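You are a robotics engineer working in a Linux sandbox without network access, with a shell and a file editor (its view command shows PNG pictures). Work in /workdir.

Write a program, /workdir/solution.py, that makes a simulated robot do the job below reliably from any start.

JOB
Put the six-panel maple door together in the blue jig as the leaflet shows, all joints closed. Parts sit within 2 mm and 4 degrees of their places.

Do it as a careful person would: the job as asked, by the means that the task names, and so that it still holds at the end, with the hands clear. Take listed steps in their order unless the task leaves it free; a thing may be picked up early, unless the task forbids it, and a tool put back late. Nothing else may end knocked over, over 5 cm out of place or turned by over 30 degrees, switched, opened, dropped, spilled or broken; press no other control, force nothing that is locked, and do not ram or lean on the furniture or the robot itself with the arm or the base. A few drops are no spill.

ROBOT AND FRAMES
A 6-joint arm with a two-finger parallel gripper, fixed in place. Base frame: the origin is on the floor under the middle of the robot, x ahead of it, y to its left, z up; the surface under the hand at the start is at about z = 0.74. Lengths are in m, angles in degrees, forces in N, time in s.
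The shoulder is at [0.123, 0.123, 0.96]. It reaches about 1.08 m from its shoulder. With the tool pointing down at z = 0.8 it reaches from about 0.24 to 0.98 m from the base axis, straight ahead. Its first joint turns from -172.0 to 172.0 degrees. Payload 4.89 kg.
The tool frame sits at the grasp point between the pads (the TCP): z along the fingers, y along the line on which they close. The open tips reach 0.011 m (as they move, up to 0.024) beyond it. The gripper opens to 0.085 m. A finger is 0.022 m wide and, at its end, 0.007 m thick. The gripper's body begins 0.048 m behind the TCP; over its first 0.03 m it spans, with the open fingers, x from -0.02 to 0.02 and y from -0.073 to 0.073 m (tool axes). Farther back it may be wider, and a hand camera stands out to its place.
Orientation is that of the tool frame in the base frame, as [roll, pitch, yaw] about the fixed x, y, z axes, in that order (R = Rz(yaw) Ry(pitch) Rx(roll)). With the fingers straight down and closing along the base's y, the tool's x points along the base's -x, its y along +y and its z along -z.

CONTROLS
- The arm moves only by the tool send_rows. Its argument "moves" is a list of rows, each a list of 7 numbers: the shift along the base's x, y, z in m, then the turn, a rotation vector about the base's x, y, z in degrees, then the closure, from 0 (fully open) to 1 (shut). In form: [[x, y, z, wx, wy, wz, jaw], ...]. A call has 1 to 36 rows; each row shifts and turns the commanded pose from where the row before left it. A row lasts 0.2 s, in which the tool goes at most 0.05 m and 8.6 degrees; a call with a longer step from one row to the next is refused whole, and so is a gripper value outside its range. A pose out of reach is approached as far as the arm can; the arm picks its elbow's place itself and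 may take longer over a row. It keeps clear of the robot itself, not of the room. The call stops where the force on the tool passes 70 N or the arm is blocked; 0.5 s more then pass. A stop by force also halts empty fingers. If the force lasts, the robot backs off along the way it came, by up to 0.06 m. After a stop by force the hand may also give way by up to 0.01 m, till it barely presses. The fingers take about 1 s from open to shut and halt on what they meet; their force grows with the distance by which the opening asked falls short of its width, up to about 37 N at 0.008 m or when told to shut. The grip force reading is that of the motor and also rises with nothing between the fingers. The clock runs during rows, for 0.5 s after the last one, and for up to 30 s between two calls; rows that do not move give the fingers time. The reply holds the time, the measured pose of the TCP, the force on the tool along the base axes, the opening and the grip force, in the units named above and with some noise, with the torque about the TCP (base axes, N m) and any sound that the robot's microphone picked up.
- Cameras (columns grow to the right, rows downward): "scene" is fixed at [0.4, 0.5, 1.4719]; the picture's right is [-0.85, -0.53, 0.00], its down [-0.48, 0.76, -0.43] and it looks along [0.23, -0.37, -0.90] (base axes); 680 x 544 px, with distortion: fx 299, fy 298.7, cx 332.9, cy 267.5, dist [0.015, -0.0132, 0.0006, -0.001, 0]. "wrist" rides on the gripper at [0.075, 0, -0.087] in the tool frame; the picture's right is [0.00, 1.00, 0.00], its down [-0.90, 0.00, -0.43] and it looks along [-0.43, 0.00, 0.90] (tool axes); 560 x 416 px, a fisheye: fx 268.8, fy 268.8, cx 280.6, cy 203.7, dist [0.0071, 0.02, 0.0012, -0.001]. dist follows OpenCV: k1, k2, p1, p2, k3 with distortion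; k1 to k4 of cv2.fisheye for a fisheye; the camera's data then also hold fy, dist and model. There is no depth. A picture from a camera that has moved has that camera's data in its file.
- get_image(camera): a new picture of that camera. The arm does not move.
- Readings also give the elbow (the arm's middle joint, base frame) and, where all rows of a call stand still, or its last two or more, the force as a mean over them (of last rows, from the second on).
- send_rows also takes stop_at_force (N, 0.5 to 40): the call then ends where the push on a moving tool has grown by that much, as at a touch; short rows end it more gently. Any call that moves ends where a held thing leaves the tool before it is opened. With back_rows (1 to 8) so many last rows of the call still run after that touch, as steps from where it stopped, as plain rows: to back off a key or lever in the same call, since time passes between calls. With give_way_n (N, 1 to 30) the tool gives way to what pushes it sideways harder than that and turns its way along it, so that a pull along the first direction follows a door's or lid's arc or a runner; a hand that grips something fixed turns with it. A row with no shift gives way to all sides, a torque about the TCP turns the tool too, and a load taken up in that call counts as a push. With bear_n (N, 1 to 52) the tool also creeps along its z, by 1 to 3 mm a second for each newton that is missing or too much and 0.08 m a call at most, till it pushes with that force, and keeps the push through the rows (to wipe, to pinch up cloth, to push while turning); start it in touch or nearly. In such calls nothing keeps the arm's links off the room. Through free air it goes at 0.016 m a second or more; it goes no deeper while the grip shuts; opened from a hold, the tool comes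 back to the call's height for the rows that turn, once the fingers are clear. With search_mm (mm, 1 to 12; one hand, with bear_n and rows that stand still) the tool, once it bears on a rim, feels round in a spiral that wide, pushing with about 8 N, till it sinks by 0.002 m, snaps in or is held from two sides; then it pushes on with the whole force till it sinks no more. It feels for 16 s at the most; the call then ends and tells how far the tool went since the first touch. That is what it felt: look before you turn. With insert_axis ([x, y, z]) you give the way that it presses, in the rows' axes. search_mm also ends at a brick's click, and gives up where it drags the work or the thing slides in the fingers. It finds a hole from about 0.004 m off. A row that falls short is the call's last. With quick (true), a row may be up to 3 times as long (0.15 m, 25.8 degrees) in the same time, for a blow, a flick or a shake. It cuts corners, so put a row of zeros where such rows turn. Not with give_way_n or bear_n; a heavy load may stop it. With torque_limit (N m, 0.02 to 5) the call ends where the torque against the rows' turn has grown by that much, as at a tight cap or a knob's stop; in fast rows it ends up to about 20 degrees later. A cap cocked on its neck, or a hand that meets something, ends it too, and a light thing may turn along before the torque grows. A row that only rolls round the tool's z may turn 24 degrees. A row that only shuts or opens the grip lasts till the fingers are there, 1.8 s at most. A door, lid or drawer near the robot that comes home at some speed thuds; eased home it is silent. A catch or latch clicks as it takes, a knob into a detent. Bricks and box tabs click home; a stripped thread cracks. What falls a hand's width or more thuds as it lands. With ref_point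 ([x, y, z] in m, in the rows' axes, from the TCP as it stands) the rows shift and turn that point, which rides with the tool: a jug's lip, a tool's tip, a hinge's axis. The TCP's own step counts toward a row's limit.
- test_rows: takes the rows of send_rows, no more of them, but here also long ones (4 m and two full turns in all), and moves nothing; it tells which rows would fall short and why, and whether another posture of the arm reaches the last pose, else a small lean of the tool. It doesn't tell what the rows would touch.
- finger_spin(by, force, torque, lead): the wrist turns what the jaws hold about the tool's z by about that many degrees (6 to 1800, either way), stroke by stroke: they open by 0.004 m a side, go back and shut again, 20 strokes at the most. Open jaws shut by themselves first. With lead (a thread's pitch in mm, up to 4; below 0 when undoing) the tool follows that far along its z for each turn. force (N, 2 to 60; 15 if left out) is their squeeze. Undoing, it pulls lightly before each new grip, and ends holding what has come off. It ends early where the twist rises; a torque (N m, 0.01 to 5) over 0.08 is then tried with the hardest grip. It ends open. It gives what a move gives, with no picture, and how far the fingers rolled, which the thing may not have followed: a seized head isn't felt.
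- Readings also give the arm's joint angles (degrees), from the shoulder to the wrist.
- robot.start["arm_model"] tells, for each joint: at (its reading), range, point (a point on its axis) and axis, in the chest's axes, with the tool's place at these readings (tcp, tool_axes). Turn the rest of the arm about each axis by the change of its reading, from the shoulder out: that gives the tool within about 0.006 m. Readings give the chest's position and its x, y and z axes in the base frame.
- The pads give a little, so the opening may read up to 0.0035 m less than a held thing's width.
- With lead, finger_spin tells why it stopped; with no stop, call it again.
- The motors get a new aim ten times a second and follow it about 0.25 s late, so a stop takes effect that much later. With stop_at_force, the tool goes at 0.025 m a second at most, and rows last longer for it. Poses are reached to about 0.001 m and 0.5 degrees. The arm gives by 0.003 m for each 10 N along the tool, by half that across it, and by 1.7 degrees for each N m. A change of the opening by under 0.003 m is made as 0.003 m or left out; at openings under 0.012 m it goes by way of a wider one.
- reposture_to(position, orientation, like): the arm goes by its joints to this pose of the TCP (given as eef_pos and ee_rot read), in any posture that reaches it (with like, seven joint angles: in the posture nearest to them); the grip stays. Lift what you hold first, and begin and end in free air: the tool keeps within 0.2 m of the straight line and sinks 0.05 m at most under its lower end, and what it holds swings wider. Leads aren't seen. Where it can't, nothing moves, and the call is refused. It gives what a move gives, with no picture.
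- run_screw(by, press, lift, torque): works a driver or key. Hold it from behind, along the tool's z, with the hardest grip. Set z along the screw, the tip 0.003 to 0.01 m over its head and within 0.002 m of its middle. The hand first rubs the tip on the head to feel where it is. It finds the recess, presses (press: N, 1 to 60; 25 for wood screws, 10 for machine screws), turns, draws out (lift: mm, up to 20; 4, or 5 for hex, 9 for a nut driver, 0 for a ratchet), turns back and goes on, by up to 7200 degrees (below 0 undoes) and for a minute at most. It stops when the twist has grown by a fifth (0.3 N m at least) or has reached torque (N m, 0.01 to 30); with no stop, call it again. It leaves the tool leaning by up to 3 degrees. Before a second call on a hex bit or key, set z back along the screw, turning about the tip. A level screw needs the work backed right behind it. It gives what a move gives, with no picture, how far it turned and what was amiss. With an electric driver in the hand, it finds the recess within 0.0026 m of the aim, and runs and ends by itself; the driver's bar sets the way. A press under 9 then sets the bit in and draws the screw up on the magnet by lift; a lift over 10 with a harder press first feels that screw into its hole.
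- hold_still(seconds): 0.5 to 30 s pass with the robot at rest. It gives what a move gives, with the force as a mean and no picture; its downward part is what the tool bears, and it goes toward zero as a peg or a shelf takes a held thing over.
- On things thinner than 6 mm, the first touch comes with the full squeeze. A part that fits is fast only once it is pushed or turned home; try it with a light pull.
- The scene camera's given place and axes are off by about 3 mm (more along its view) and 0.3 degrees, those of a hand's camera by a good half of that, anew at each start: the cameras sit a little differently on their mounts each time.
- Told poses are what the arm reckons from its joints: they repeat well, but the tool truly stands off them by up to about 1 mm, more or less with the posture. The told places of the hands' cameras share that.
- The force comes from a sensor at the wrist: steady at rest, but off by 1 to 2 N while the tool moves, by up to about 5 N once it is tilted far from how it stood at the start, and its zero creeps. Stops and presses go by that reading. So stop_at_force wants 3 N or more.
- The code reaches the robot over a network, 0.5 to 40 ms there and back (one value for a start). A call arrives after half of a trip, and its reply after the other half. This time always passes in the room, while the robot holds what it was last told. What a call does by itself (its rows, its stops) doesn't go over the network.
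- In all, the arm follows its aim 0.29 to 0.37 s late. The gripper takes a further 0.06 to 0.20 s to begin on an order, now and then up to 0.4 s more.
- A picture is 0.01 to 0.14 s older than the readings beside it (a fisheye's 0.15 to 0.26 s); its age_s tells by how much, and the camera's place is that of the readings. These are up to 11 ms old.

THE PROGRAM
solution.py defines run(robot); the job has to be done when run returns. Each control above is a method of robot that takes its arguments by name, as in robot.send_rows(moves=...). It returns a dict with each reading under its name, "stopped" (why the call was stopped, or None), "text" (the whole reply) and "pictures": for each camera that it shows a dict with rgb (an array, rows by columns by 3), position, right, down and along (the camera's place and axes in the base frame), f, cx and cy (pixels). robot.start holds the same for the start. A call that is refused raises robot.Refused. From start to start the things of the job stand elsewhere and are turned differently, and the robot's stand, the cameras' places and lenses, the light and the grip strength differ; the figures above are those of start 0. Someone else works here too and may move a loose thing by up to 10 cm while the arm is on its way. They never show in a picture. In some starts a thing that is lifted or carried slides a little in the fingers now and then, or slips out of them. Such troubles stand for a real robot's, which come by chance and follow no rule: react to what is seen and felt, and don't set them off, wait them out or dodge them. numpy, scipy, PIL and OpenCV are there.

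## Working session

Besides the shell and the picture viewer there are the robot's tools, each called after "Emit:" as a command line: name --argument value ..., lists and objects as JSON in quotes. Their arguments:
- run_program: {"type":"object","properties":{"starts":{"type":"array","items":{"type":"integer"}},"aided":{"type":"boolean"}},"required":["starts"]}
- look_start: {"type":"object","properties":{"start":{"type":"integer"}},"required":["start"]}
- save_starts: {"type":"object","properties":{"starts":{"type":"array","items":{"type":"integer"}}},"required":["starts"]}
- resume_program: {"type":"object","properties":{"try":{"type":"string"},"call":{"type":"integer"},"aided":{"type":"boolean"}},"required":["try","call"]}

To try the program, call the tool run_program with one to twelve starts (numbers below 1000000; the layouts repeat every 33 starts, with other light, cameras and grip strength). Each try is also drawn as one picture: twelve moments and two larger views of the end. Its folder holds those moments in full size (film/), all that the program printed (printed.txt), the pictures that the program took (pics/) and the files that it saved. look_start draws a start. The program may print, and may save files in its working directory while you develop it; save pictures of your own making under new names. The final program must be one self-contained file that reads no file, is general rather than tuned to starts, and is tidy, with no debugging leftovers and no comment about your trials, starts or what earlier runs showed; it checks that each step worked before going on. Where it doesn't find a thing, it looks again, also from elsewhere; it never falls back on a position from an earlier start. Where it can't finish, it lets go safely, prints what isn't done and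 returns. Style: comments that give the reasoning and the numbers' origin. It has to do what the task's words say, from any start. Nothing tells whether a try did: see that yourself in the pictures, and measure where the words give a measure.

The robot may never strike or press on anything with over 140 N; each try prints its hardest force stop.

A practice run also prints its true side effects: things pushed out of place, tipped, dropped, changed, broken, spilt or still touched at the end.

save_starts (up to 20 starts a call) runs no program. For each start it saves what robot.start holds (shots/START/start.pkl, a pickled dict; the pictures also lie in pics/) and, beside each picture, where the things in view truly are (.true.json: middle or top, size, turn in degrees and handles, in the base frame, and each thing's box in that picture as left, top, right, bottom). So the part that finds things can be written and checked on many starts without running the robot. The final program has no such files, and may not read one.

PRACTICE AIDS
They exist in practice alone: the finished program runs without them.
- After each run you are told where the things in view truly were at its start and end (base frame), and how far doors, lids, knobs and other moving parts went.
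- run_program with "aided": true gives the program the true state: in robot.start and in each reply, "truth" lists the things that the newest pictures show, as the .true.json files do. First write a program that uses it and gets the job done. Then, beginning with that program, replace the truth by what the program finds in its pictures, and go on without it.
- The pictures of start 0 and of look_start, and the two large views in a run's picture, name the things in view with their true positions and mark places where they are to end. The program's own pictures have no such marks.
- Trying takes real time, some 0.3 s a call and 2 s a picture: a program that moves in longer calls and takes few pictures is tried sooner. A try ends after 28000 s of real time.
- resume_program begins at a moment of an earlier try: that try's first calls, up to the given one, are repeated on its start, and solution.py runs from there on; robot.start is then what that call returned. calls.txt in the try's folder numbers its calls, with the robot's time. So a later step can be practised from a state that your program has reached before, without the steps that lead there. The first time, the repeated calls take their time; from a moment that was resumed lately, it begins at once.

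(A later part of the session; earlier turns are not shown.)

```bash
cd /workdir && cat src/c_view.py src/d_fit.py src/d_silhouette.py
```

```text
# ---------------------------------------------------------------- pictures

class View:
    """One picture with its camera. `told` is the camera's pose as the robot gives it."""

    def __init__(self, picture):
        self.rgb = np.asarray(picture["rgb"], np.float32)
        u, _, vt = np.linalg.svd(np.stack([picture[k] for k in ("right", "down", "along")], 1))
        self.told = pose(u @ vt, picture["position"])
        self.T = self.told
        self.f = np.array([picture["f"], picture.get("fy", picture["f"])])
        self.centre = np.array([picture["cx"], picture["cy"]])
        self.dist = np.asarray(picture["dist"], float)
        self.fisheye = picture["model"] == "fisheye"
        self.smooth = cv2.GaussianBlur(self.rgb, (0, 0), 0.6)
        self.valid = np.ones(self.rgb.shape[:2], np.uint8)
        self.valid[:3] = self.valid[-3:] = self.valid[:, :3] = self.valid[:, -3:] = 0
        if self.fisheye:
            v, u = np.indices(self.valid.shape)
            # The lens's image circle ends about 1.07 focal lengths from the centre.
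            self.valid[np.hypot(u - self.centre[0], v - self.centre[1]) > 1.04 * self.f[0]] = 0

    @property
    def eye(self):
        return self.T[:3, 3]

    def middle(self, height):
        """Where the middle of the picture's unhidden part meets a height."""
        ray = (self.T @ turn(X, 12))[:3, 2]
        return (self.eye + ray * (height - self.eye[2]) / min(ray[2], -0.5))[:2]

    def project(self, points):
        c = (points - self.eye) @ self.T[:3, :3]
        k = self.dist
        if self.fisheye:
            r = np.maximum(np.hypot(c[..., 0], c[..., 1]), 1e-9)
            t = np.minimum(np.arctan2(r, c[..., 2]), 1.5)
            t2 = t * t
            bent = t * (1 + t2 * (k[0] + t2 * (k[1] + t2 * (k[2] + t2 * k[3]))))
            return c[..., :2] * (bent / r)[..., None] * self.f + self.centre
        x, y = (np.clip(c[..., i] / np.maximum(c[..., 2], 1e-3), -1.7, 1.7) for i in (0, 1))
        r2 = x * x + y * y
        q = 1 + r2 * (k[0] + r2 * (k[1] + r2 * k[4]))
        return np.stack([x * q + 2 * k[2] * x * y + k[3] * (r2 + 2 * x * x),
                         y * q + 2 * k[3] * x * y + k[2] * (r2 + 2 * y * y)], -1) * self.f + self.centre

    def rays(self):
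        """The direction of every second pixel."""
        v, u = np.indices(self.valid.shape)[:, ::2, ::2]
        flat, t = (np.dstack([u, v]) - self.centre) / self.f, np.linspace(0, 1.4, 200)
        angle = np.interp(np.linalg.norm(flat, axis=2), t * np.polyval(np.r_[self.dist[::-1], 1], t * t), t)
        return np.dstack([unit(flat) * np.sin(angle)[..., None], np.cos(angle)]) @ self.T[:3, :3].T

    def shows(self, uv):
        return sample(self.valid, uv, cv2.INTER_NEAREST) > 0


def sample(image, uv, mode=cv2.INTER_LINEAR):
    """The image's values at pixel places of any array shape; zero outside."""
    flat = np.asarray(uv, np.float32).reshape(-1, 2)
    padded = np.zeros((len(flat) // 1000 * 1000 + 1000, 2), np.float32)   # remap limits a side's length
    padded[:len(flat)] = flat
    out = cv2.remap(image, padded.reshape(-1, 1000, 2), None, mode)
    return out.reshape((-1,) + image.shape[2:])[:len(flat)].reshape(uv.shape[:-1] + image.shape[2:])


# ---------------------------------------------------------------- fitting shapes to pictures

class Outline:
    """The edge points of a shape that a view should show, and where."""

    def __init__(self, view, shape, T, others=(), sides=False, within=9.0):
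        R = T[:3, :3]
        points = apply(T, shape.points)
        to_eye = unit(view.eye - points)
        n1, n2 = shape.n1 @ R.T, shape.n2 @ R.T
        c1, c2 = (n1 * to_eye).sum(1), (n2 * to_eye).sum(1)
        # The light comes from above: an upward face is brighter than whatever lies past its edge.
        lit1, lit2 = (n1[:, 2] > 0.75) & (c1 > 0.2), (n2[:, 2] > 0.75) & (c2 > 0.2)
        lit = lit1 | lit2
        outward = np.where((lit1 | (~lit & (c1 > c2)))[:, None], n2, n1)
        keep = lit.copy()
        if sides:       # an upright face shows its edge only against the background
            keep |= (np.maximum(c1, c2) > 0.02) & (np.minimum(c1, c2) < 0.02)
        uv = view.project(points)
        keep &= view.shows(uv) & (np.linalg.norm(view.eye - points, axis=1) < within)
        for solid, where in [(shape, T), *others]:
            if keep.any():
                keep[keep] = ~solid.hides(where, view.eye, points[keep])
        self.view, self.colour = view, shape.colour
        self.points, self.uv, self.lit = shape.points[keep], uv[keep], lit[keep] & (not sides)
        self.direction = np.abs(shape.along[keep]).argmax(1)
        self.share = np.bincount(shape.edge[keep])[shape.edge[keep]] ** -0.7      # short edges count, too
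        self.tangent = unit(view.project(points[keep] + 1e-4 * shape.along[keep] @ R.T) - self.uv)
        self.normal = self.tangent[:, ::-1] * [-1, 1]
        side = ((view.project(points[keep] + 1e-4 * outward[keep]) - self.uv) * self.normal).sum(1)
        self.normal *= np.where(side < 0, -1, 1)[:, None]

    def contrast(self, step):
        """How much like this outline's edges a colour step from inside to outside is."""
        lit = self.lit.reshape((-1,) + (1,) * (step.ndim - 2))
        # Against white paper only the hue tells.
        signed = np.maximum(step @ (self.colour + 0.12), (step[..., 0] - step[..., 2]) * self.colour[0])
        return np.where(lit, signed, 0.8 * np.linalg.norm(step, axis=-1))

    def measure(self, reach):
        """Looks for each edge up to `reach` pixels to either side. Sets `found` and `offset`."""
        s = span(reach + 1, 0.25)
        grid = (self.uv[:, None, None] + s[:, None, None] * self.normal[:, None, None]
                + np.array([-1.0, 0, 1.0])[:, None] * self.tangent[:, None, None])
        profile = sample(self.view.smooth, grid, cv2.INTER_CUBIC).mean(2)
        slope, s = self.contrast(profile[:, :-4] - profile[:, 4:]), s[2:-2]
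        peak = (slope[:, 2:-2] >= slope[:, 1:-3]) & (slope[:, 2:-2] > slope[:, 3:-1])
        k = np.argmax(np.where(peak, slope[:, 2:-2], 0) * np.exp(-0.5 * (s[2:-2] / reach) ** 2), 1) + 2
        rows = np.arange(len(k))
        a, b, c = slope[rows, k - 2], slope[rows, k], slope[rows, k + 2]
        self.found = peak[rows, k - 2] & (b > 3.0)
        self.weight = np.clip(b / 12, 0.1, 1) * self.found
        self.offset = s[k] + np.clip(0.25 * (a - c) / np.minimum(a - 2 * b + c, -1e-6), -0.5, 0.5)
        self.offset -= 0.2 * self.lit       # blur makes a bright face look that much larger

    def misfit(self, T):
        """Pixels from each measured edge to where the shape at T has it."""
        return ((self.view.project(apply(T, self.points)) - self.uv) * self.normal).sum(1) - self.offset


class Fit:
    """A shape's pose, refined on its edges in some views.

    `prior` holds the six standard deviations of the first guess, in the shape's own axes.
    `support` is the share of expected edges that were seen in place, for the worse edge direction;
    `sigma` is what is left of the prior.
    """

    def __init__(self, views, shape, T, prior, others=(), sides=False, reach=3.0, within=9.0, frame=None):
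        v, frame = np.zeros(6), T if frame is None else frame
        rest = inv(frame) @ T
        for r in (reach, min(reach, 2.0), 1.25):
            lines = [Outline(view, shape, frame @ motion(v) @ rest, others, sides, within) for view in views]
            lines = [line for line in lines if len(line.uv)]
            if not lines:
                self.T, self.support, self.count, self.score, self.evidence, self.sigma = T, 0.0, 0, 0.0, 0.0, prior
                return
            for line in lines:
                line.measure(r)
            weight = np.concatenate([line.weight for line in lines])

            def misfit(v):
                return np.concatenate([line.misfit(frame @ motion(v) @ rest) for line in lines])
            v, covariance = least_squares(misfit, weight, v, prior, r)
        self.T, self.sigma = frame @ motion(v) @ rest, np.sqrt(np.diag(covariance))
        good = (weight > 0) & (np.abs(misfit(v)) < 0.9)
        direction = np.concatenate([line.direction for line in lines])
        shares = [good[direction == a].mean() for a in range(3) if (direction == a).sum() >= 5]
        self.support, self.count = min(shares, default=0.0), int(good.sum())
        share = np.concatenate([line.share for line in lines])
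        self.score = np.average(weight * np.exp(-(misfit(v) / 0.8) ** 2), weights=share)
        self.evidence = (self.score - 0.35) * share.sum()


def least_squares(misfit, weight, v, prior, reach):
    """Gauss-Newton steps that give little weight to edges far off. Returns v and its covariance."""
    r = misfit(v)
    J = np.stack([(misfit(v + 1e-5 * e) - r) / 1e-5 for e in np.eye(len(v))], 1)
    for scale in (0.7, 0.5, 0.35, 0.3, 0.3):
        # Half a pixel for each point: neighbours' errors aren't independent.
        w = weight / (1 + (r / (scale * reach)) ** 2) ** 2 / 0.5 ** 2
        H = J.T @ (J * w[:, None]) + np.diag(prior ** -2.0)
        step = -np.linalg.solve(H, J.T @ (w * r) + v / prior ** 2)
        v, r = v + step, r + J @ step
    return v, np.linalg.inv(H)


def best_shifts(view, shape, T, ranges, count, others=(), sides=False, frame=None):
    """Tries a grid of motions of the shape ({which of the six: values}); returns the best few poses."""
    line = Outline(view, shape, T, others, sides)
    if len(line.uv) < 8:
        return [T]
    grid = np.zeros((int(np.prod([len(r) for r in ranges.values()])), 6))
    grid[:, list(ranges)] = list(itertools.product(*ranges.values()))
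    frame, scores = T if frame is None else frame, []
    points = apply(inv(frame) @ T, line.points)
    for part in np.array_split(grid, len(grid) * len(line.uv) // 200000 + 1):
        moved = np.einsum("mij,nj->nmi", Rotation.from_rotvec(part[:, 3:]).as_matrix(), points) + part[:, :3]
        uv = view.project(apply(frame, moved))
        out = 1.5 * line.normal[:, None]
        contrast = line.contrast(sample(view.smooth, uv - out) - sample(view.smooth, uv + out))
        scores.append(line.share @ (np.tanh(contrast / 30) * view.shows(uv)))
    scores = np.concatenate(scores).reshape([len(r) for r in ranges.values()])
    peaks = np.flatnonzero(scores == maximum_filter(scores, 3))
    return [frame @ motion(grid[i]) @ inv(frame) @ T for i in peaks[np.argsort(-scores.flat[peaks])[:count]]]


def best_shift(view, shape, T, ranges, others=(), sides=False, frame=None):
    return best_shifts(view, shape, T, ranges, 1, others, sides, frame)[0]


def find_rectangles(view, height, length, width, colour, near, radius, least):
    """Level rectangles of a material at a height, within `radius` of `near`: (score, pose), best first.

    The picture is laid flat onto that height. A place scores by the least of the colour steps over
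    the rectangle's sides, so a piece of something longer or wider doesn't count.
    """
    cell = min(2.0 * MM, width / 4)
    axis = span(np.hypot(radius + length / 2, width / 2) + 0.01, cell)
    gx, gy = np.meshgrid(axis, axis)
    points = np.stack([gx + near[0], gy + near[1], np.full_like(gx, height)], -1)
    uv = view.project(points)
    seen = (view.shows(uv) & (unit(view.eye - points)[..., 2] > 0.45)).astype(np.float32)
    flat = np.dstack([sample(view.smooth @ colour, uv) * seen, seen])
    # In the turned picture half the length is a whole number of cells, and so is half the width.
    a, b = 2 * int(np.clip(round(length / 0.01), 8, 32)), int(round(width / 2 / cell))
    step = np.array([length / 2 / a, width / 2 / b])
    inner = (radius / step).astype(int)
    middle = inner + [a + 2, b + 2]
    hits = []
    for angle in np.linspace(0, 180, int(length / cell * 0.6) + 1, endpoint=False):
        M = turn(Z, angle)[:2, :2] * step / cell
        level = cv2.warpAffine(flat, np.c_[M, len(axis) // 2 - M @ middle], tuple(2 * middle + 1),
                               flags=cv2.WARP_INVERSE_MAP | cv2.INTER_LINEAR)
        steps = []
        for box, sides in (((int(a * 0.8) | 1, 1), [(x * a // 2, y * b, 0, 2 * y) for x in (-1, 1) for y in (-1, 1)]),
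                           ((1, int(b * 1.4) | 1), [(x * a, 0, 2 * x, 0) for x in (-1, 1)])):
            mean = cv2.blur(level, box)
            mean = np.where(mean[..., 1] > 0.5, mean[..., 0] / np.maximum(mean[..., 1], 0.5), np.float32("nan"))
            for x, y, dx, dy in sides:
                inside, outside = (mean[b + 2 + y + k * dy:, a + 2 + x + k * dx:][:2 * inner[1] + 1, :2 * inner[0] + 1]
                                   for k in (-1, 1))
                steps.append(inside - outside)
        score = np.fmax(np.min(steps, 0) + 0.05 * sum(steps), 0)
        for j, i in zip(*np.nonzero((score > least) & (score == cv2.dilate(score, np.ones((5, 9)))))):
            at = (np.array([i, j]) - inner) * step
            hits.append((float(score[j, i]), shift(near[0], near[1], height) @ turn(Z, angle) @ shift(*at)))
    found = []
    for score, T in sorted(hits, key=lambda hit: -hit[0]):
        if all(np.linalg.norm(T[:3, 3] - other[:3, 3]) > max(width, 0.015) for _, other in found):
            found.append((score, T))
    return found


# ---------------------------------------------------------------- finding a part that may lie in any way

def cast(solids, eye, rays):
    """How far each ray goes before it meets one of some blocks."""
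    nearest = np.full(rays.shape[:-1], np.inf)
    for block in itertools.chain(*solids):
        axes, way = block[6:].reshape(3, 3), block[:3] - eye
        cone = rays @ unit(way) > np.sqrt(max(1 - block[3:6] @ block[3:6] / (way @ way), 0)) - 1e-3
        ends = (axes @ way + [[[-1]], [[1]]] * block[3:6]) / (rays[cone] @ axes.T + 1e-12)
        enter, leave = ends.min(0).max(1), ends.max(0).min(1)
        nearest[cone] = np.minimum(nearest[cone], np.where((0 < enter) & (enter < leave), enter, np.inf))
    return nearest


class Backdrop:
    """A picture, at half size, set against what a cell knows.

    `wood` is 1 where it shows wood that no known part accounts for, -1 where it shows bare bench
    or jig, and 0 where it can't tell. `depth` is the distance to the known things.
    """

    def __init__(self, view, cell):
        self.view, self.rays = view, view.rays()
        plane = (cell.bench - view.eye[2]) / np.minimum(self.rays[..., 2], -0.2)
        # The bench reaches some way past the outermost things on it.
        on_bench = (cell.outside(view.eye + self.rays * plane[..., None]) < 0.12) & (self.rays[..., 2] < -0.2)
        groups = ([cell.jig.blocks()], [p.blocks() for p in cell.parts if p.shape is not PANEL],
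                  [p.blocks() for p in cell.parts if p.shape is PANEL], cell.white)
        layers = [np.where(on_bench, plane, 9.0), *(cast(group, view.eye, self.rays) for group in groups)]
        self.depth, front = np.min(layers, 0).astype(np.float32), np.argmin(layers, 0)
        seen = (view.valid[::2, ::2] > 0) & (self.depth < 9)
        # Each less a rim, for the blur and for errors in the known poses.
        bare, frame, panel = (seen & (cv2.erode(mask.astype(np.uint8), np.ones((3, 3))) > 0)
                              for mask in (front < 2, front == 2, front == 3))
        # Colour as brightness, red over blue, and green over both, in logarithms from the bench's own.
        colour = np.log(cv2.GaussianBlur(view.rgb, (0, 0), 1.2)[::2, ::2] + 2) @ [[0, 1, -0.5], [1, 0, 1], [0, -1, -0.5]]
        colour -= np.median(colour[bare & (front == 0)], 0) if (bare & (front == 0)).any() else 0
        # Weights fitted to pictures in many lights: wood is greener than the bench, a panel redder than the frame.
        wood, red = np.tanh(colour @ [1.25, 0.75, 75] - 1.5), np.tanh(colour @ [2.4, 20, -55] + 0.3)
        self.wood = (wood * bare).astype(np.float32)
        self.over_frame = (0.4 * np.minimum(wood, red) * frame).astype(np.float32)
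        self.over_panel = (0.4 * np.minimum(wood, -red) * panel).astype(np.float32)

    def blobs(self, least):
        """For each patch of stray wood over some area, the largest first: the points that it hides."""
        mask = ((self.wood > 0.5) & (self.depth < 0.7)).astype(np.uint8)
        mask &= cv2.dilate(cv2.erode(mask, np.ones((2, 2))), np.ones((2, 2)), anchor=(0, 0))
        labels = cv2.connectedComponents(mask)[1]
        areas = np.bincount(labels.ravel(), (mask * (2 * self.depth / self.view.f[0]) ** 2).ravel())
        return [self.view.eye + self.rays[labels == i] * self.depth[labels == i, None]
                for i in np.argsort(-np.bincount(labels.ravel())) if areas[i] > least]

    def evidence(self, shape, points):
        """What the picture says for or against a shape's wood at some points."""
        uv = self.view.project(points) / 2
        shown = np.linalg.norm(points - self.view.eye, axis=-1) < sample(self.depth, uv, cv2.INTER_NEAREST) + 2 * MM
        return sample(self.wood + (self.over_frame if shape is PANEL else self.over_panel), uv) * shown

    def cover(self, shape, rot, at):
        """For many poses of a shape: the stray wood that it covers, less the bare background (solid angle)."""
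        points, normals = (v @ rot.transpose(0, 2, 1) for v in shape.skin)
        points = points + at[:, None]
        to_eye = self.view.eye - points
        angle = np.maximum((normals * to_eye).sum(-1), 0) / np.maximum(np.linalg.norm(to_eye, axis=-1), 0.1) ** 3
        return (self.evidence(shape, points) * angle).sum(1)


def silhouette_poses(backdrops, shape, seeds, bench, rng):
    """Poses of a shape near some points that best cover the stray wood in some pictures.

    Many guesses each take random steps, which get shorter, and the worst drop out.
    """
    def scored(rot, at):
        at[:, 2] = np.maximum(at[:, 2], bench + (np.abs(rot[:, 2]) @ shape.hull[:, :, 1].T).max(1))
        return np.concatenate([sum(backdrop.cover(shape, rot[i:i + 600], at[i:i + 600]) for backdrop in backdrops)
                               for i in range(0, len(at), 600)])
    # Half of the guesses lie squarely on a face, as most things do.
    square = Rotation.from_euler("yxz", np.c_[np.full(3000, 90 * (shape.kind == "rail")), rng.integers(0, 2, 3000) * 90,
                                              rng.uniform(0, 180, 3000)], degrees=True)
    rot = Rotation.from_quat(np.vstack([square.as_quat(), rng.normal(size=(3000, 4))])).as_matrix()
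    at = rng.choice(seeds, len(rot)) + np.einsum("nij,nj->ni", rot, rng.normal(size=(len(rot), 3)) * shape.half / 3)
    best = np.argsort(-scored(rot, at))[:150]
    lever = np.maximum(np.roll(shape.half, 1), np.roll(shape.half, 2))
    for reach in np.geomspace(0.014, 0.001, 22):
        tries = 1800 // len(best)
        rot, at = rot[best.repeat(tries)], at[best.repeat(tries)]
        steps = rng.normal(size=(len(at), 6)) * reach * (rng.random((len(at), 6)) < 0.5)
        steps[::tries] = 0
        at += np.einsum("nij,nj->ni", rot, steps[:, :3])
        rot = rot @ Rotation.from_rotvec(steps[:, 3:] / lever).as_matrix()
        score = scored(rot, at).reshape(-1, tries)
        best = (score.argmax(1) + tries * np.arange(len(score)))[np.argsort(-score.max(1))[:max(10, int(len(score) * 0.85))]]
    return [pose(rot[i], at[i]) for i in best]
```

```bash
cd /workdir && cat dev/common.py dev/trace.py dev/e5.py dev/drop.py dev/e8.py dev/e9.py res.sh log.sh ev.sh build.py t_ck.py sub.py
```

```text
import pickle, json, time, os, sys
np.set_printoptions(precision=2, suppress=True, linewidth=170)
def show(T): return f"{np.round(T[:3,3]*1e3,1)}"
def diff(A,B):
    v=numbers(inv(A)@B); return f"{np.round(v[:3]*1e3,2)}{np.round(v[3:]/DEG,2)}"
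def draw(view,name,items,scale=2):
    im=cv2.resize(view.rgb.astype(np.uint8)[:,:,::-1],None,fx=scale,fy=scale,interpolation=cv2.INTER_CUBIC)
    for shape,T,others,sides in items:
        o=Outline(view,shape,T,others,sides)
        for p in o.uv: cv2.circle(im,tuple(int(round(x)) for x in (p+0.5)*scale-0.5),1,(0,255,0),-1)
    cv2.imwrite(name,im)
def save(cell,name):
    r=cell.arm.robot; cell.arm.robot=None
    d=dict(cell.__dict__); d['arm']=dict(cell.arm.__dict__); d['arm'].pop('reply')
    ps=[cell.jig]+cell.parts
    d['held']=ps.index(cell.held) if cell.held else None
    d['parts']=[{**p.__dict__,'shape':p.shape.name} for p in ps]; d.pop('jig')
    d={k:v for k,v in d.items() if k not in ('views',)}
    pickle.dump(d,open(name+'.pkl','wb')); cell.arm.robot=r
    print('SAVED',name,'clock',cell.arm.reply['clock'])
def restore(robot,path,cls=None):
    d=pickle.load(open(path,'rb')); c=object.__new__(cls or Cell); c.__dict__.update(d)
    c.arm=object.__new__(Arm); c.arm.__dict__.update(d['arm']); c.arm.robot=robot
    S={s.name:s for s in globals().values() if isinstance(s,Shape)}
    ps=[]
    for x in d['parts']:
        p=Part(S[x['shape']],x['T']); p.__dict__.update({**x,'shape':p.shape}); ps.append(p)
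    c.jig,c.parts=ps[0],ps[1:]; c.held=None if d['held'] is None else ps[d['held']]
    if 'eef_pos' in robot.start: c.arm.read(robot.start)
    return c
def seed(cell,n,jig):
    S={'maple stile':STILE,'end rail':END_RAIL,'middle rail':MIDDLE_RAIL,'door panel':PANEL,'maple muntin':MUNTIN}
    for t in json.load(open(f'/workdir/shots/{n}/pics/000_scene.true.json'))['things']:
        if t['name'] in S: cell.parts.append(Part(S[t['name']],shift(*t['centre'])@turn(Z,t['yaw'])@turn(X,t['tilt'])))
    cell.jig=Part(JIG,shift(*jig,0.74)@turn(Z,90))
def state(a,tag,ref=None):
    print(tag,diff(ref,a.T) if ref is not None else show(a.T),'F',a.force,'Tq',a.torque,'w',round(a.width*1e3,1),a.stopped or '', 't',a.reply['clock'])
import builtins
_LOG=open('trace.txt','w',buffering=1)
def print(*a,**k):
    builtins.print(*a,file=_LOG,**k)
    if a and isinstance(a[0],str) and not a[0].startswith((' ','==','CHECKPOINT')): builtins.print(*a,**k)
_send=Arm.send; _look=Cell.look; _fit=Fit.__init__; _conf=Bench.confirm
CELL=[None]; LAST=[None]; NCALL=[0]; VERB=[1]
def who(k=2):
    import inspect as I
    names=[f.function for f in I.stack()[k:k+5]]
    return '<'.join(n for n in names if n not in ('line','send','run','<module>','grip','wrap','look_at','<genexpr>'))[:30]
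class Counter:
    def __init__(s,r): s.r=r; s.start=r.start; s.Refused=r.Refused
    def __getattr__(s,k):
        f=getattr(s.r,k)
        def g(**kw):
            NCALL[0]+=1; r=f(**kw); LAST[0]=r
            if k=='get_image' and 'truth' in r: print(f'   [{NCALL[0]}] TRUTH',json.dumps([[t['name'],t['centre'],t['yaw'],t['tilt']] for t in r['truth']]))
            if k=='reposture_to': print(f'   [{NCALL[0]}] REPOSTURE',np.round(kw['like'],1),r['joint angles'],r['clock'],r['stopped'])
            if k!='get_image' and r.get('stopped') and 'as was asked' not in r['stopped']: print(f'   [{NCALL[0]}] TEXT',r['text'][:700].replace('\n',' | '))
            return r
        return g
def send(self,poses,still=0,**o):
    goal=poses[-1] if poses else self.aim
    ok=_send(self,poses,still,**o); c=CELL[0]; w=who()
    if VERB[0] and (not w.startswith(('travel','settle','follow')) or not ok or VERB[0]>1):
        D=c.jig.T if c and c.jig else np.eye(4); s=''
        R=D[:3,:3].T
        if c and c.held is not None and c.jig: s=f' part {diff(D,self.T@c.hold)}' if abs((self.T@c.hold)[2,2])>2 else f' part {np.round(apply(inv(D),(self.T@c.hold)[:3,3])*1e3,1)}'
        print(f'   [{NCALL[0]}] {w} err {np.round(R@(self.T[:3,3]-goal[:3,3])*1e3,1)}{s} F {np.round(R@self.force,1)} Tq {np.round(R@self.torque,2)} w {self.width*1e3:.1f} {self.stopped or ""}',self.reply.get('sound') or '')
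    return ok
Arm.send=send
def fit(self,views,shape,T,prior,others=(),sides=False,reach=3.0,within=9.0,frame=None):
    _fit(self,views,shape,T,prior,others,sides,reach,within,frame); w=who()
    if VERB[0] and not any(k in w for k in ('detect','review','judged')):
        print(f'   [{NCALL[0]}] fit {w} {shape.name} {diff(T,self.T)} sup {self.support:.2f} n {self.count} sc {self.score:.2f} sig {np.round(self.sigma[:3]*1e3,1)}{np.round(self.sigma[3:]/DEG,1)}')
        if w.startswith('proud'): draw(views[0],f'z{NCALL[0]:03d}_{w.split("<")[0]}.png',[(shape,self.T,others,sides)])
Fit.__init__=fit
def checkpoint(c,name):
    r=c.arm.robot; c.arm.robot=None; rep=c.arm.reply; c.arm.reply=None
    class P(pickle.Pickler):
        def persistent_id(s,o):
            if isinstance(o,Shape): return ('shape',o.name)
            if isinstance(o,type) and o.__name__ in ('Part','Slot','Arm','Plan','Joiner'): return ('class',o.__name__)
    def enc(o,memo):
        if isinstance(o,Shape): return ('@shape',o.name)
        if isinstance(o,(Part,Slot,Arm,Plan,Cell)):
            if id(o) in memo: return ('@ref',id(o))
            memo.add(id(o)); return ('@obj',id(o),type(o).__name__,{k:enc(v,memo) for k,v in o.__dict__.items()})
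        if isinstance(o,list): return [enc(v,memo) for v in o]
        return o
    pickle.dump((NCALL[0],enc(c,set())),open(name+'.pkl','wb')); c.arm.robot=r; c.arm.reply=rep
    print('CHECKPOINT',name,'call',NCALL[0],'clock',rep['clock'])
def revive(robot,path):
    n,d=pickle.load(open(path,'rb')); NCALL[0]=n; memo={}
    S={s.name:s for s in globals().values() if isinstance(s,Shape)}
    def dec(o):
        if isinstance(o,tuple) and o and isinstance(o[0],str):
            if o[0]=='@shape': return S[o[1]]
            if o[0]=='@ref': return memo[o[1]]
            if o[0]=='@obj':
                x=memo[o[1]]=object.__new__(globals()[o[2]]); x.__dict__.update({k:dec(v) for k,v in o[3].items()}); return x
        if isinstance(o,list): return [dec(v) for v in o]
        return o
    c=dec(d)
    for a,b in zip(sum(c.steps,[]),sum(leaflet(),[])): a.__dict__.update({k:v for k,v in b.__dict__.items() if k not in ('part','attitude')}); a.__dict__.setdefault('attitude',None)
    c.__dict__.setdefault('unsure',[])
    c.arm.robot=Counter(robot); CELL[0]=c
    if 'eef_pos' in robot.start: c.arm.read(robot.start)
    return c
def begin(robot):
    c=Joiner(Counter(robot)); CELL[0]=c; return c

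def look(self):
    v=_look(self); r=LAST[0]
    if 'truth' in r:
        for p in self.parts:
            ts=[t for t in r['truth'] if t['name'].split()[-1]==p.shape.kind]
            if p is self.held and ts:
                t=min(ts,key=lambda t:np.linalg.norm(np.array(t['centre'])-p.T[:3,3]))
                print(f'   [{NCALL[0]}] held truth-mine (door)',np.round(self.jig.T[:3,:3].T@(np.array(t['centre'])-p.T[:3,3])*1e3,1),t['yaw'],t['tilt'])
        for t in r['truth']:
            ps=[p for p in self.parts if p.shape.kind==t['name'].split()[-1]]
            if ps and not self.missing():
                d=min((np.array(t['centre'])-p.T[:3,3] for p in ps),key=np.linalg.norm)
                if np.linalg.norm(d)>0.004: print(f'   [{NCALL[0]}] OFF',t['name'],t['centre'],t['yaw'],t['tilt'],np.round(d*1e3))
    return v
Cell.look=look

_ch=Handler.check_hold
def check_hold(self):
    old=self.hold; v=_ch(self); p=self.held; r=LAST[0]
    ts=[t for t in r.get('truth',[]) if t['name'].split()[-1]==p.shape.kind]
    t=min(ts,key=lambda t:np.linalg.norm(np.array(t['centre'])-p.T[:3,3])) if ts else None
    pickle.dump(dict(rgb=v.rgb.astype(np.uint8),view={k:x for k,x in v.__dict__.items() if k not in ('rgb','smooth')},hold=old,shape=p.shape.name,others=[(s.name,T) for s,T in self.others(p)],truth=t,jig=self.jig.T),open(f'h{NCALL[0]:03d}.pkl','wb'))
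    print(f'   [{NCALL[0]}] HOLD {p.shape.name} change',diff(old,self.hold),'after',np.round(self.jig.T[:3,:3].T@(np.array(t['centre'])-p.T[:3,3])*1e3,1) if t else '')
    draw(v,f'z{NCALL[0]:03d}_hold.png',[(p.shape,p.T,self.others(p),True)])
    return v
Handler.check_hold=check_hold

_loc=Scout.locate
def wire(im,v,shape,T,col):
    for box in shape.hull:
        cs=np.array(list(itertools.product(*box)))
        for i,j in itertools.combinations(range(8),2):
            if (cs[i]!=cs[j]).sum()==1:
                uv=v.project(apply(T,np.linspace(cs[i],cs[j],8))); cv2.polylines(im,[np.round(uv*16).astype(np.int32)],False,col,1,cv2.LINE_AA,4)
def door(c,T): return f"{np.round(apply(inv(c.jig.T),T[:3,3])*1e3)} up {np.round(T[2,:3],2)}"
def locate(self,views,spots):
    checkpoint(self,f'l{NCALL[0]:03d}')
    pickle.dump(([({k:x for k,x in v.__dict__.items() if k not in ('rgb','smooth')},v.rgb.astype(np.uint8)) for v in views],spots[:3000],LAST[0].get('truth')),open(f'v{NCALL[0]:03d}.pkl','wb'))
    t0=time.process_time(); p=_loc(self,views,spots); s=''
    ims=[np.clip(v.rgb[:,:,::-1]*1.15,0,255).astype(np.uint8).copy() for v in views]
    if p:
        ts=[t for t in LAST[0].get('truth',[]) if t['name'].split()[-1]==p.shape.kind]
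        if ts: t=min(ts,key=lambda t:np.linalg.norm(np.array(t['centre'])-p.T[:3,3])); s=f"err {np.round((p.T[:3,3]-t['centre'])*1e3,1)} tilt {t['tilt']}"
        for im,v in zip(ims,views): wire(im,v,p.shape,p.T,(0,255,0))
    while len(ims)<6: ims.append(0*ims[0])
    cv2.imwrite(f'z{NCALL[0]:03d}_locate.png',np.vstack([np.hstack(ims[:3]),np.hstack(ims[3:6])]))
    print(f'  [{NCALL[0]}] LOCATE',self.missing(),len(views),'views at',np.round(apply(inv(self.jig.T),spots.mean(0))*1e3),'->',p and f"{p.shape.kind} {door(self,p.T)} {'level' if p.level else ''} {s}",f'{time.process_time()-t0:.0f}s')
    return p
Scout.locate=locate
def logged(cls,name,text,after=None):
    f=getattr(cls,name)
    def wrap(self,*a,**k):
        t0=time.process_time(); print(f'  [{NCALL[0]}] >{name}',text(self,*a,**k)); r=f(self,*a,**k)
        if after: print(f'  [{NCALL[0]}] <{name}',after(self,r),f'{time.process_time()-t0:.0f}s')
        return r
    setattr(cls,name,wrap)
logged(Handler,'pick',lambda c,p:f"{p.part.shape.name} {door(c,p.part.T)} cost {p.cost:.1f} open {p.opening*1e3:.0f} tool z {np.round((inv(c.jig.T)@p.part.T@p.grip)[:3,2],2)} y {np.round((inv(c.jig.T)@p.part.T@p.grip)[:3,1],2)}")
logged(Handler,'set_down',lambda c,T:door(c,T))
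logged(Handler,'move_over',lambda c,p,*a:f"{p.shape.name} {door(c,p.T)}",lambda c,r:r)
logged(Handler,'shove',lambda c,p:f"{p.shape.name} {door(c,p.T)}")
logged(Planner,'plan_shove',lambda c,p,s:s,lambda c,r:r and (door(c,r[0]),np.round(c.jig.T[:3,:3].T@r[1]*1e3),r[2]))
logged(Cell,'forget',lambda c,p:p.shape.name) if hasattr(Cell,'forget') else logged(Bench,'forget',lambda c,p:f'{p.shape.name} {door(c,p.T)}')
logged(Joiner,'proud',lambda c,s:s.name,lambda c,r:r if r is None else np.round(r*1e3,1))
logged(Joiner,'press',lambda c,s,e:s.name,lambda c,r:round(r*1e3,1))
logged(Joiner,'deepest',lambda c,s,g:'',lambda c,r:round(r*1e3,1))
logged(Joiner,'regrip',lambda c,p:'')
logged(Scout,'search_door',lambda c:np.round(apply(inv(c.jig.T),c.last_seen)*1e3))
def go_on(c):
    for i,slot in enumerate(s for step in c.steps for s in step):
        if slot.part: continue
        checkpoint(c,f'c{i}'); print('==',i,slot.name); STEP[0]=i
        if i==1: c.keep_at(c.fetch_muntins)
        c.keep_at(c.put_in,slot)
    c.stand_down()
    print('DONE')
STEP=[0]
def guarded(f):
    try: f()
    except Exception as e:
        import traceback; traceback.print_exc(file=_LOG); print('FAILED',repr(e),'at call',NCALL[0])
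        if isinstance(e,Trouble): CELL[0].stand_down()
def run(robot):
    def f():
        c=begin(robot); c.survey(); print('   missing',c.missing(),'mount',diff(np.eye(4),c.mount),show(c.jig.T))
        go_on(c)
    guarded(f)
class Dropped(Exception): pass
FUSE=[None]; RNG=[None]; RAISE=[False]
_cget=Counter.__getattr__
def cget(s,k):
    g=_cget(s,k)
    if k!='send_rows': return g
    def h(moves,**o):
        if CELL[0].held is None: FUSE[0]=None
        if FUSE[0] is None or moves[0][6]<1:
            return g(moves=moves,**o)
        n=int(FUSE[0]/0.2)
        if n>=len(moves):
            FUSE[0]=max(0,FUSE[0]-0.2*len(moves)-0.6); return g(moves=moves,**o)
        FUSE[0]=None; jaw=max(0,1-(CELL[0].arm.width+0.006)/OPEN)
        rows=[list(m) for m in moves[:n+2]]
        for m in rows[n:]: m[6]=jaw
        g(moves=rows)
        r=dict(g(moves=[[0,0,0,0,0,0,1]])); r['stopped']='the held thing left the tool'
        print(f'   [{NCALL[0]}] DROP',CELL[0].held.shape.name,'at',r['eef_pos'])
        if RAISE[0]: CELL[0].arm.read(r); CELL[0].arm.aim=CELL[0].arm.T; raise Dropped()
        return r
    return h
Counter.__getattr__=cget
_carry=Handler.carry; ARM=[None]
def carry(self,poses,**o):
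    if ARM[0] is not None and 'pick' in who(2): FUSE[0],ARM[0]=ARM[0],None
    _carry(self,poses,**o)
Handler.carry=carry
# emulated slips at chosen steps; a time over 100 means: that long after the last approach begins
_pick8=Handler.pick; PLAN=[None]; LATE=[None]
def pick8(self,plan):
    if PLAN[0] is None:
        rng=np.random.default_rng(int(abs(self.jig.T[:2,3].sum())*1e6))
        PLAN[0]={int(i):round(rng.uniform(0.6,8.0) if rng.random()>late else 100+rng.uniform(0,2.5),1) for i,late in CHOOSE(rng)}; print('  SLIPS',PLAN[0])
    t=PLAN[0].pop(STEP[0],None); ARM[0]=t if t and t<100 else None; LATE[0]=t-100 if t and t>=100 else None
    _pick8(self,plan)
Handler.pick=pick8
CHOOSE=lambda rng:[(0,0.1),(rng.choice([1,2,3,4,5,6,7,11,12,13]),0.5),(rng.choice([8,9,10,14,14]),0.5)]
_deep8=Joiner.deepest
def deep8(self,*a):
    if LATE[0] is not None: FUSE[0],LATE[0]=LATE[0],None
    return _deep8(self,*a)
Joiner.deepest=deep8
_lower8=Joiner.lower
def lower8(self,*a):
    FUSE[0]=None; return _lower8(self,*a)
Joiner.lower=lower8
_lg8=Handler.let_go
def lg8(self):
    FUSE[0]=None; _lg8(self)
Handler.let_go=lg8
def run(robot):
    from scipy.optimize import fsolve
    VERB[0]=0
    c=begin(robot); a=c.arm
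    def posture(k,xy,z,lean=0,q5=90):
        def full(v): return np.r_[v,v[1]+v[2]+(90+lean)*DEG,q5*DEG,90*DEG]
        v=fsolve(lambda v:a.chain(full(v))[1][k]-np.r_[xy,z],np.array([10,50,100])*DEG)
        return full(v)
    def go(q):
        rows=[a.chain(x)[0] for x in a.swing(a.q,q)]
        a.send(rows,still=2)
    for k,xy,lean in ((3,(0.515,0.04),0),(3,(0.481,0.04),0),(3,(0.549,0.04),0),(3,(0.515,0.04),-25),(3,(0.46,0.04),0)):
        go(posture(k,xy,1.0,lean)); go(posture(k,xy,0.885,lean))
        for z in np.arange(0.883,0.80,-0.002):
            a.send([a.chain(posture(k,xy,z,lean))[0]],still=1)
            if 'leant' in a.reply['text'] or a.stopped: break
        T,P,A=a.chain(a.q)
        print('probe',k,xy,lean,'aim z',round(z,3),'q',a.q/DEG,'j4',P[3]*1e3,'j5',P[4]*1e3,[s for s in a.reply['text'].split('\n') if 'leant' in s],a.stopped)
        robot.get_image(camera='scene')
        go(posture(k,xy,1.0,lean))
#!/bin/bash
# usage: res.sh RUN CHECKPOINT : builds a solution that goes on from that checkpoint, prints the call number
cat > /workdir/dev/r.py <<EOT
def run(robot):
    c=revive(robot,'/workdir/runs/$1/$2.pkl'); guarded(lambda: go_on(c))
EOT
cd /workdir; python3 build.py e5 r; grep "CHECKPOINT $2 " runs/$1/trace.txt
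#!/bin/bash
# usage: log.sh RUN FROM [TO]
sed -n "/$2/,/${3:-DONE}/p" /workdir/runs/$1/trace.txt | sed 's/<put_in//; s/<keep_at//; s/<go_on//; s/rest_fit<confirm<//; s/stopped in row.*as was asked.*/STOP/; s/ sig .*//' | grep -v "sup 0.00 n 0" | grep -v "] TRUTH" | cut -c1-190
#!/bin/bash
# usage: ev.sh RUN [FROM [TO]] : the main events of a run
sed -n "/${2:-SLIPS}/,/${3:-DONE}/p" runs/$1/trace.txt | grep -E "^==|^[a-zA-Z]|^  \[|DROP|^  [A-Z]|left the tool|^  File" | grep -vE "CHECKPOINT|>proud|>deepest|>plan_shove|TEXT" | sed -E 's/ +/ /g; s/\. / /g; s/\.\]/]/g; s/\[ /[/g; s/; trying again//' | cut -c1-200
import sys,glob
parts=sorted(glob.glob('/workdir/src/[a-y]_*.py'))
src=''.join(open(p).read() for p in parts)
if len(sys.argv)>1:
    for n in ['common','trace']+sys.argv[1:]: src+='\n\n'+open(f'/workdir/dev/{n}.py').read()
compile(src,'solution','exec')
open('/workdir/solution.py','w').write(src); print(len(src.splitlines()),'lines')
from t_drop import *
from t_stray import wire,S
def ck(run,name): return revive(Nobody(),f'runs/{run}/{name}.pkl')
def door(c,T): return f"{np.round(apply(inv(c.jig.T),T[:3,3])*1e3)} up {np.round(T[2,:3],2)}"
def corners(b): return b[:3]+np.array(list(itertools.product((-1,1),repeat=3)))*b[3:6]@b[6:].reshape(3,3)
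def wblocks(im,v,bs,col):
    for b in bs:
        cs=corners(b); sg=np.array(list(itertools.product((-1,1),repeat=3)))
        for i,j in itertools.combinations(range(8),2):
            if (sg[i]!=sg[j]).sum()==1:
                uv=v.project(np.linspace(cs[i],cs[j],12)); cv2.polylines(im,[np.round(uv*16).astype(np.int32)],False,col,1,cv2.LINE_AA,4)
def lviews(run,n):
    vs,spots,tr=pickle.load(open(f'runs/{run}/v{n:03d}.pkl','rb')); out=[]
    for d,rgb in vs:
        v=object.__new__(View); v.__dict__.update(d); v.rgb=rgb.astype(np.float32); v.smooth=cv2.GaussianBlur(v.rgb,(0,0),0.6); out.append(v)
    return out,spots,tr
def bgr(v): return np.clip(v.rgb[:,:,::-1]*1.15,0,255).astype(np.uint8).copy()
def sub(p,a,b):
    s=open(p).read(); assert s.count(a)==1,(p,s.count(a),a); open(p,'w').write(s.replace(a,b))
def cut(p,a,b,new):
    s=open(p).read(); i=s.index(a); j=s.index(b,i) if b else len(s); open(p,'w').write(s[:i]+new+s[j:])
```

```bash
cd /workdir && ls runs | grep 028; for r in 100 101 105 102 110 111; do echo "== $r"; grep -nE "REPOSTURE|refused|CHECKPOINT c" runs/028_start$r/trace.txt | cut -c1-220 | tail -12; done; sed -n 80,95p runs/028_start102/calls.txt | cut -c1-250
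```

```text
028_start100
028_start101
028_start102
028_start103
028_start104
028_start105
028_start106
028_start109
028_start110
028_start111
028_start113
028_start99
== 100
501:CHECKPOINT c6 call 274 clock 581.0
565:CHECKPOINT c7 call 307 clock 644.9
866:CHECKPOINT c8 call 433 clock 825.3
901:a move was refused: it found no way there; nothing moved; trying again
943:a move was refused: it found no way there; nothing moved; trying again
986:a move was refused: it found no way there; nothing moved; trying again
1029:a move was refused: it found no way there; nothing moved; trying again
1072:a move was refused: it found no way there; nothing moved; trying again
1158:    raise Trouble(f"a move was refused: {refusal}") from refusal
1159:<run_path>.Trouble: a move was refused: it found no way there; nothing moved
1160:FAILED Trouble('a move was refused: it found no way there; nothing moved') at call 551
== 101
488:CHECKPOINT c6 call 287 clock 660.1
551:CHECKPOINT c7 call 317 clock 721.8
615:CHECKPOINT c8 call 350 clock 798.9
628:a move was refused: it found no way there; nothing moved; trying again
672:a move was refused: it found no way there; nothing moved; trying again
715:a move was refused: it found no way there; nothing moved; trying again
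758:a move was refused: it found no way there; nothing moved; trying again
802:a move was refused: it found no way there; nothing moved; trying again
887:    raise Trouble(f"a move was refused: {refusal}") from refusal
888:<run_path>.Trouble: a move was refused: it found no way there; nothing moved
889:FAILED Trouble('a move was refused: it found no way there; nothing moved') at call 446
== 105
436:CHECKPOINT c6 call 262 clock 628.2
502:CHECKPOINT c7 call 296 clock 695.0
778:CHECKPOINT c8 call 398 clock 850.2
823:a move was refused: it found no way there; nothing moved; trying again
868:a move was refused: it found no way there; nothing moved; trying again
913:a move was refused: it found no way there; nothing moved; trying again
958:a move was refused: it found no way there; nothing moved; trying again
1003:a move was refused: it found no way there; nothing moved; trying again
1091:    raise Trouble(f"a move was refused: {refusal}") from refusal
1092:<run_path>.Trouble: a move was refused: it found no way there; nothing moved
1093:FAILED Trouble('a move was refused: it found no way there; nothing moved') at call 531
== 102
350:   [206] REPOSTURE [10.2 38.9  0.  72.1 66.  17.4 42.4] [10.1, 38.8, 0.0, 72.3, 66.3, 17.2, 42.6] 506.9 None
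408:   [243] REPOSTURE [ 11.5  36.4   0.   76.1  44.4 -19.   58.8] [11.5, 36.4, 0.0, 76.0, 44.6, -18.9, 59.2] 606.8 None
419:a move was refused: it found no way there; nothing moved; trying again
454:   [261] REPOSTURE [10.5 39.4  0.  71.  66.9 18.5 41.6] [10.5, 39.3, 0.0, 71.2, 67.1, 18.3, 41.9] 648.2 None
512:   [295] REPOSTURE [ 11.6  36.4   0.   76.1  44.5 -19.2  59.1] [11.5, 36.4, 0.0, 76.4, 45.5, -19.3, 60.0] 744.3 None
523:a move was refused: it found no way there; nothing moved; trying again
558:   [313] REPOSTURE [10.4 39.3  0.  71.2 67.1 18.8 41.6] [10.4, 39.4, 0.0, 71.1, 66.9, 18.8, 41.4] 785.4 None
616:   [349] REPOSTURE [ 11.4  36.3   0.   76.2  44.5 -18.7  58.7] [11.4, 36.4, 0.0, 76.2, 44.7, -18.6, 59.0] 884.2 None
670:    raise Trouble(f"a move was refused: {refusal}") from refusal
671:<run_path>.Trouble: a move was refused: it found no way there; nothing moved
672:FAILED Trouble('a move was refused: it found no way there; nothing moved') at call 358
== 110
363:   [208] REPOSTURE [ 5.7 36.9  0.  75.9 68.  18.6 39. ] [5.7, 36.9, 0.0, 75.9, 68.2, 18.7, 39.1] 549.8 None
427:   [242] REPOSTURE [  6.6  33.6   0.   81.2  45.1 -19.2  56.9] [6.7, 33.7, 0.0, 80.9, 44.3, -19.2, 56.4] 646.9 None
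440:a move was refused: it found no way there; nothing moved; trying again
476:   [260] REPOSTURE [ 5.9 36.8  0.  76.2 68.4 17.8 39.1] [5.9, 36.8, 0.0, 76.2, 68.3, 17.8, 38.9] 688.4 None
540:   [298] REPOSTURE [  6.6  33.9   0.   80.2  47.9 -14.   54.5] [6.6, 34.0, 0.0, 79.8, 47.7, -13.7, 54.6] 790.6 None
553:a move was refused: it found no way there; nothing moved; trying again
589:   [317] REPOSTURE [ 5.2 36.5  0.  77.  67.5 17.6 39.5] [5.2, 36.7, 0.0, 76.8, 66.7, 17.4, 38.8] 833.9 None
647:   [351] REPOSTURE [  6.6  34.    0.   80.   47.6 -14.2  54.6] [6.6, 33.9, 0.0, 80.2, 48.5, -14.2, 55.2] 932.1 None
701:    raise Trouble(f"a move was refused: {refusal}") from refusal
702:<run_path>.Trouble: a move was refused: it found no way there; nothing moved
703:FAILED Trouble('a move was refused: it found no way there; nothing moved') at call 360
== 111
610:   [360] REPOSTURE [-14.4  10.5   0.  134.9 131.   19.6 -42. ] [-14.4, 10.5, 0.0, 135.0, 131.4, 19.7, -41.5] 773.4 None
615:CHECKPOINT c6 call 362 clock 778.0
710:CHECKPOINT c7 call 424 clock 957.0
773:CHECKPOINT c8 call 454 clock 1018.6
879:CHECKPOINT c9 call 532 clock 1205.1
951:CHECKPOINT c10 call 572 clock 1273.6
1024:CHECKPOINT c11 call 614 clock 1347.7
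1106:CHECKPOINT c12 call 663 clock 1422.7
1351:   [888] REPOSTURE [  9.3  18.9   0.  105.9  74.2 -15.9  -5.9] [9.3, 18.9, 0.0, 105.9, 74.5, -15.7, -5.7] 2264.3 None
1400:   [910] REPOSTURE [  8.6  10.6   0.  113.  111.5  17.8 -32. ] [8.6, 10.6, 0.0, 113.0, 111.8, 17.7, -31.7] 2303.9 None
1404:CHECKPOINT c13 call 912 clock 2309.1
1476:CHECKPOINT c14 call 951 clock 2373.8
80 190.9 s get_image
81 192.3 s send_rows
82 192.3 s get_image
83 194.8 s send_rows
84 196.6 s send_rows
85 198.8 s send_rows
86 204.2 s send_rows
87 205.0 s send_rows
88 209.7 s send_rows
89 210.9 s send_rows
90 210.9 s get_image
91 213.2 s send_rows
92 216.1 s send_rows
93 217.9 s send_rows
94 219.8 s send_rows
95 225.7 s send_rows
```

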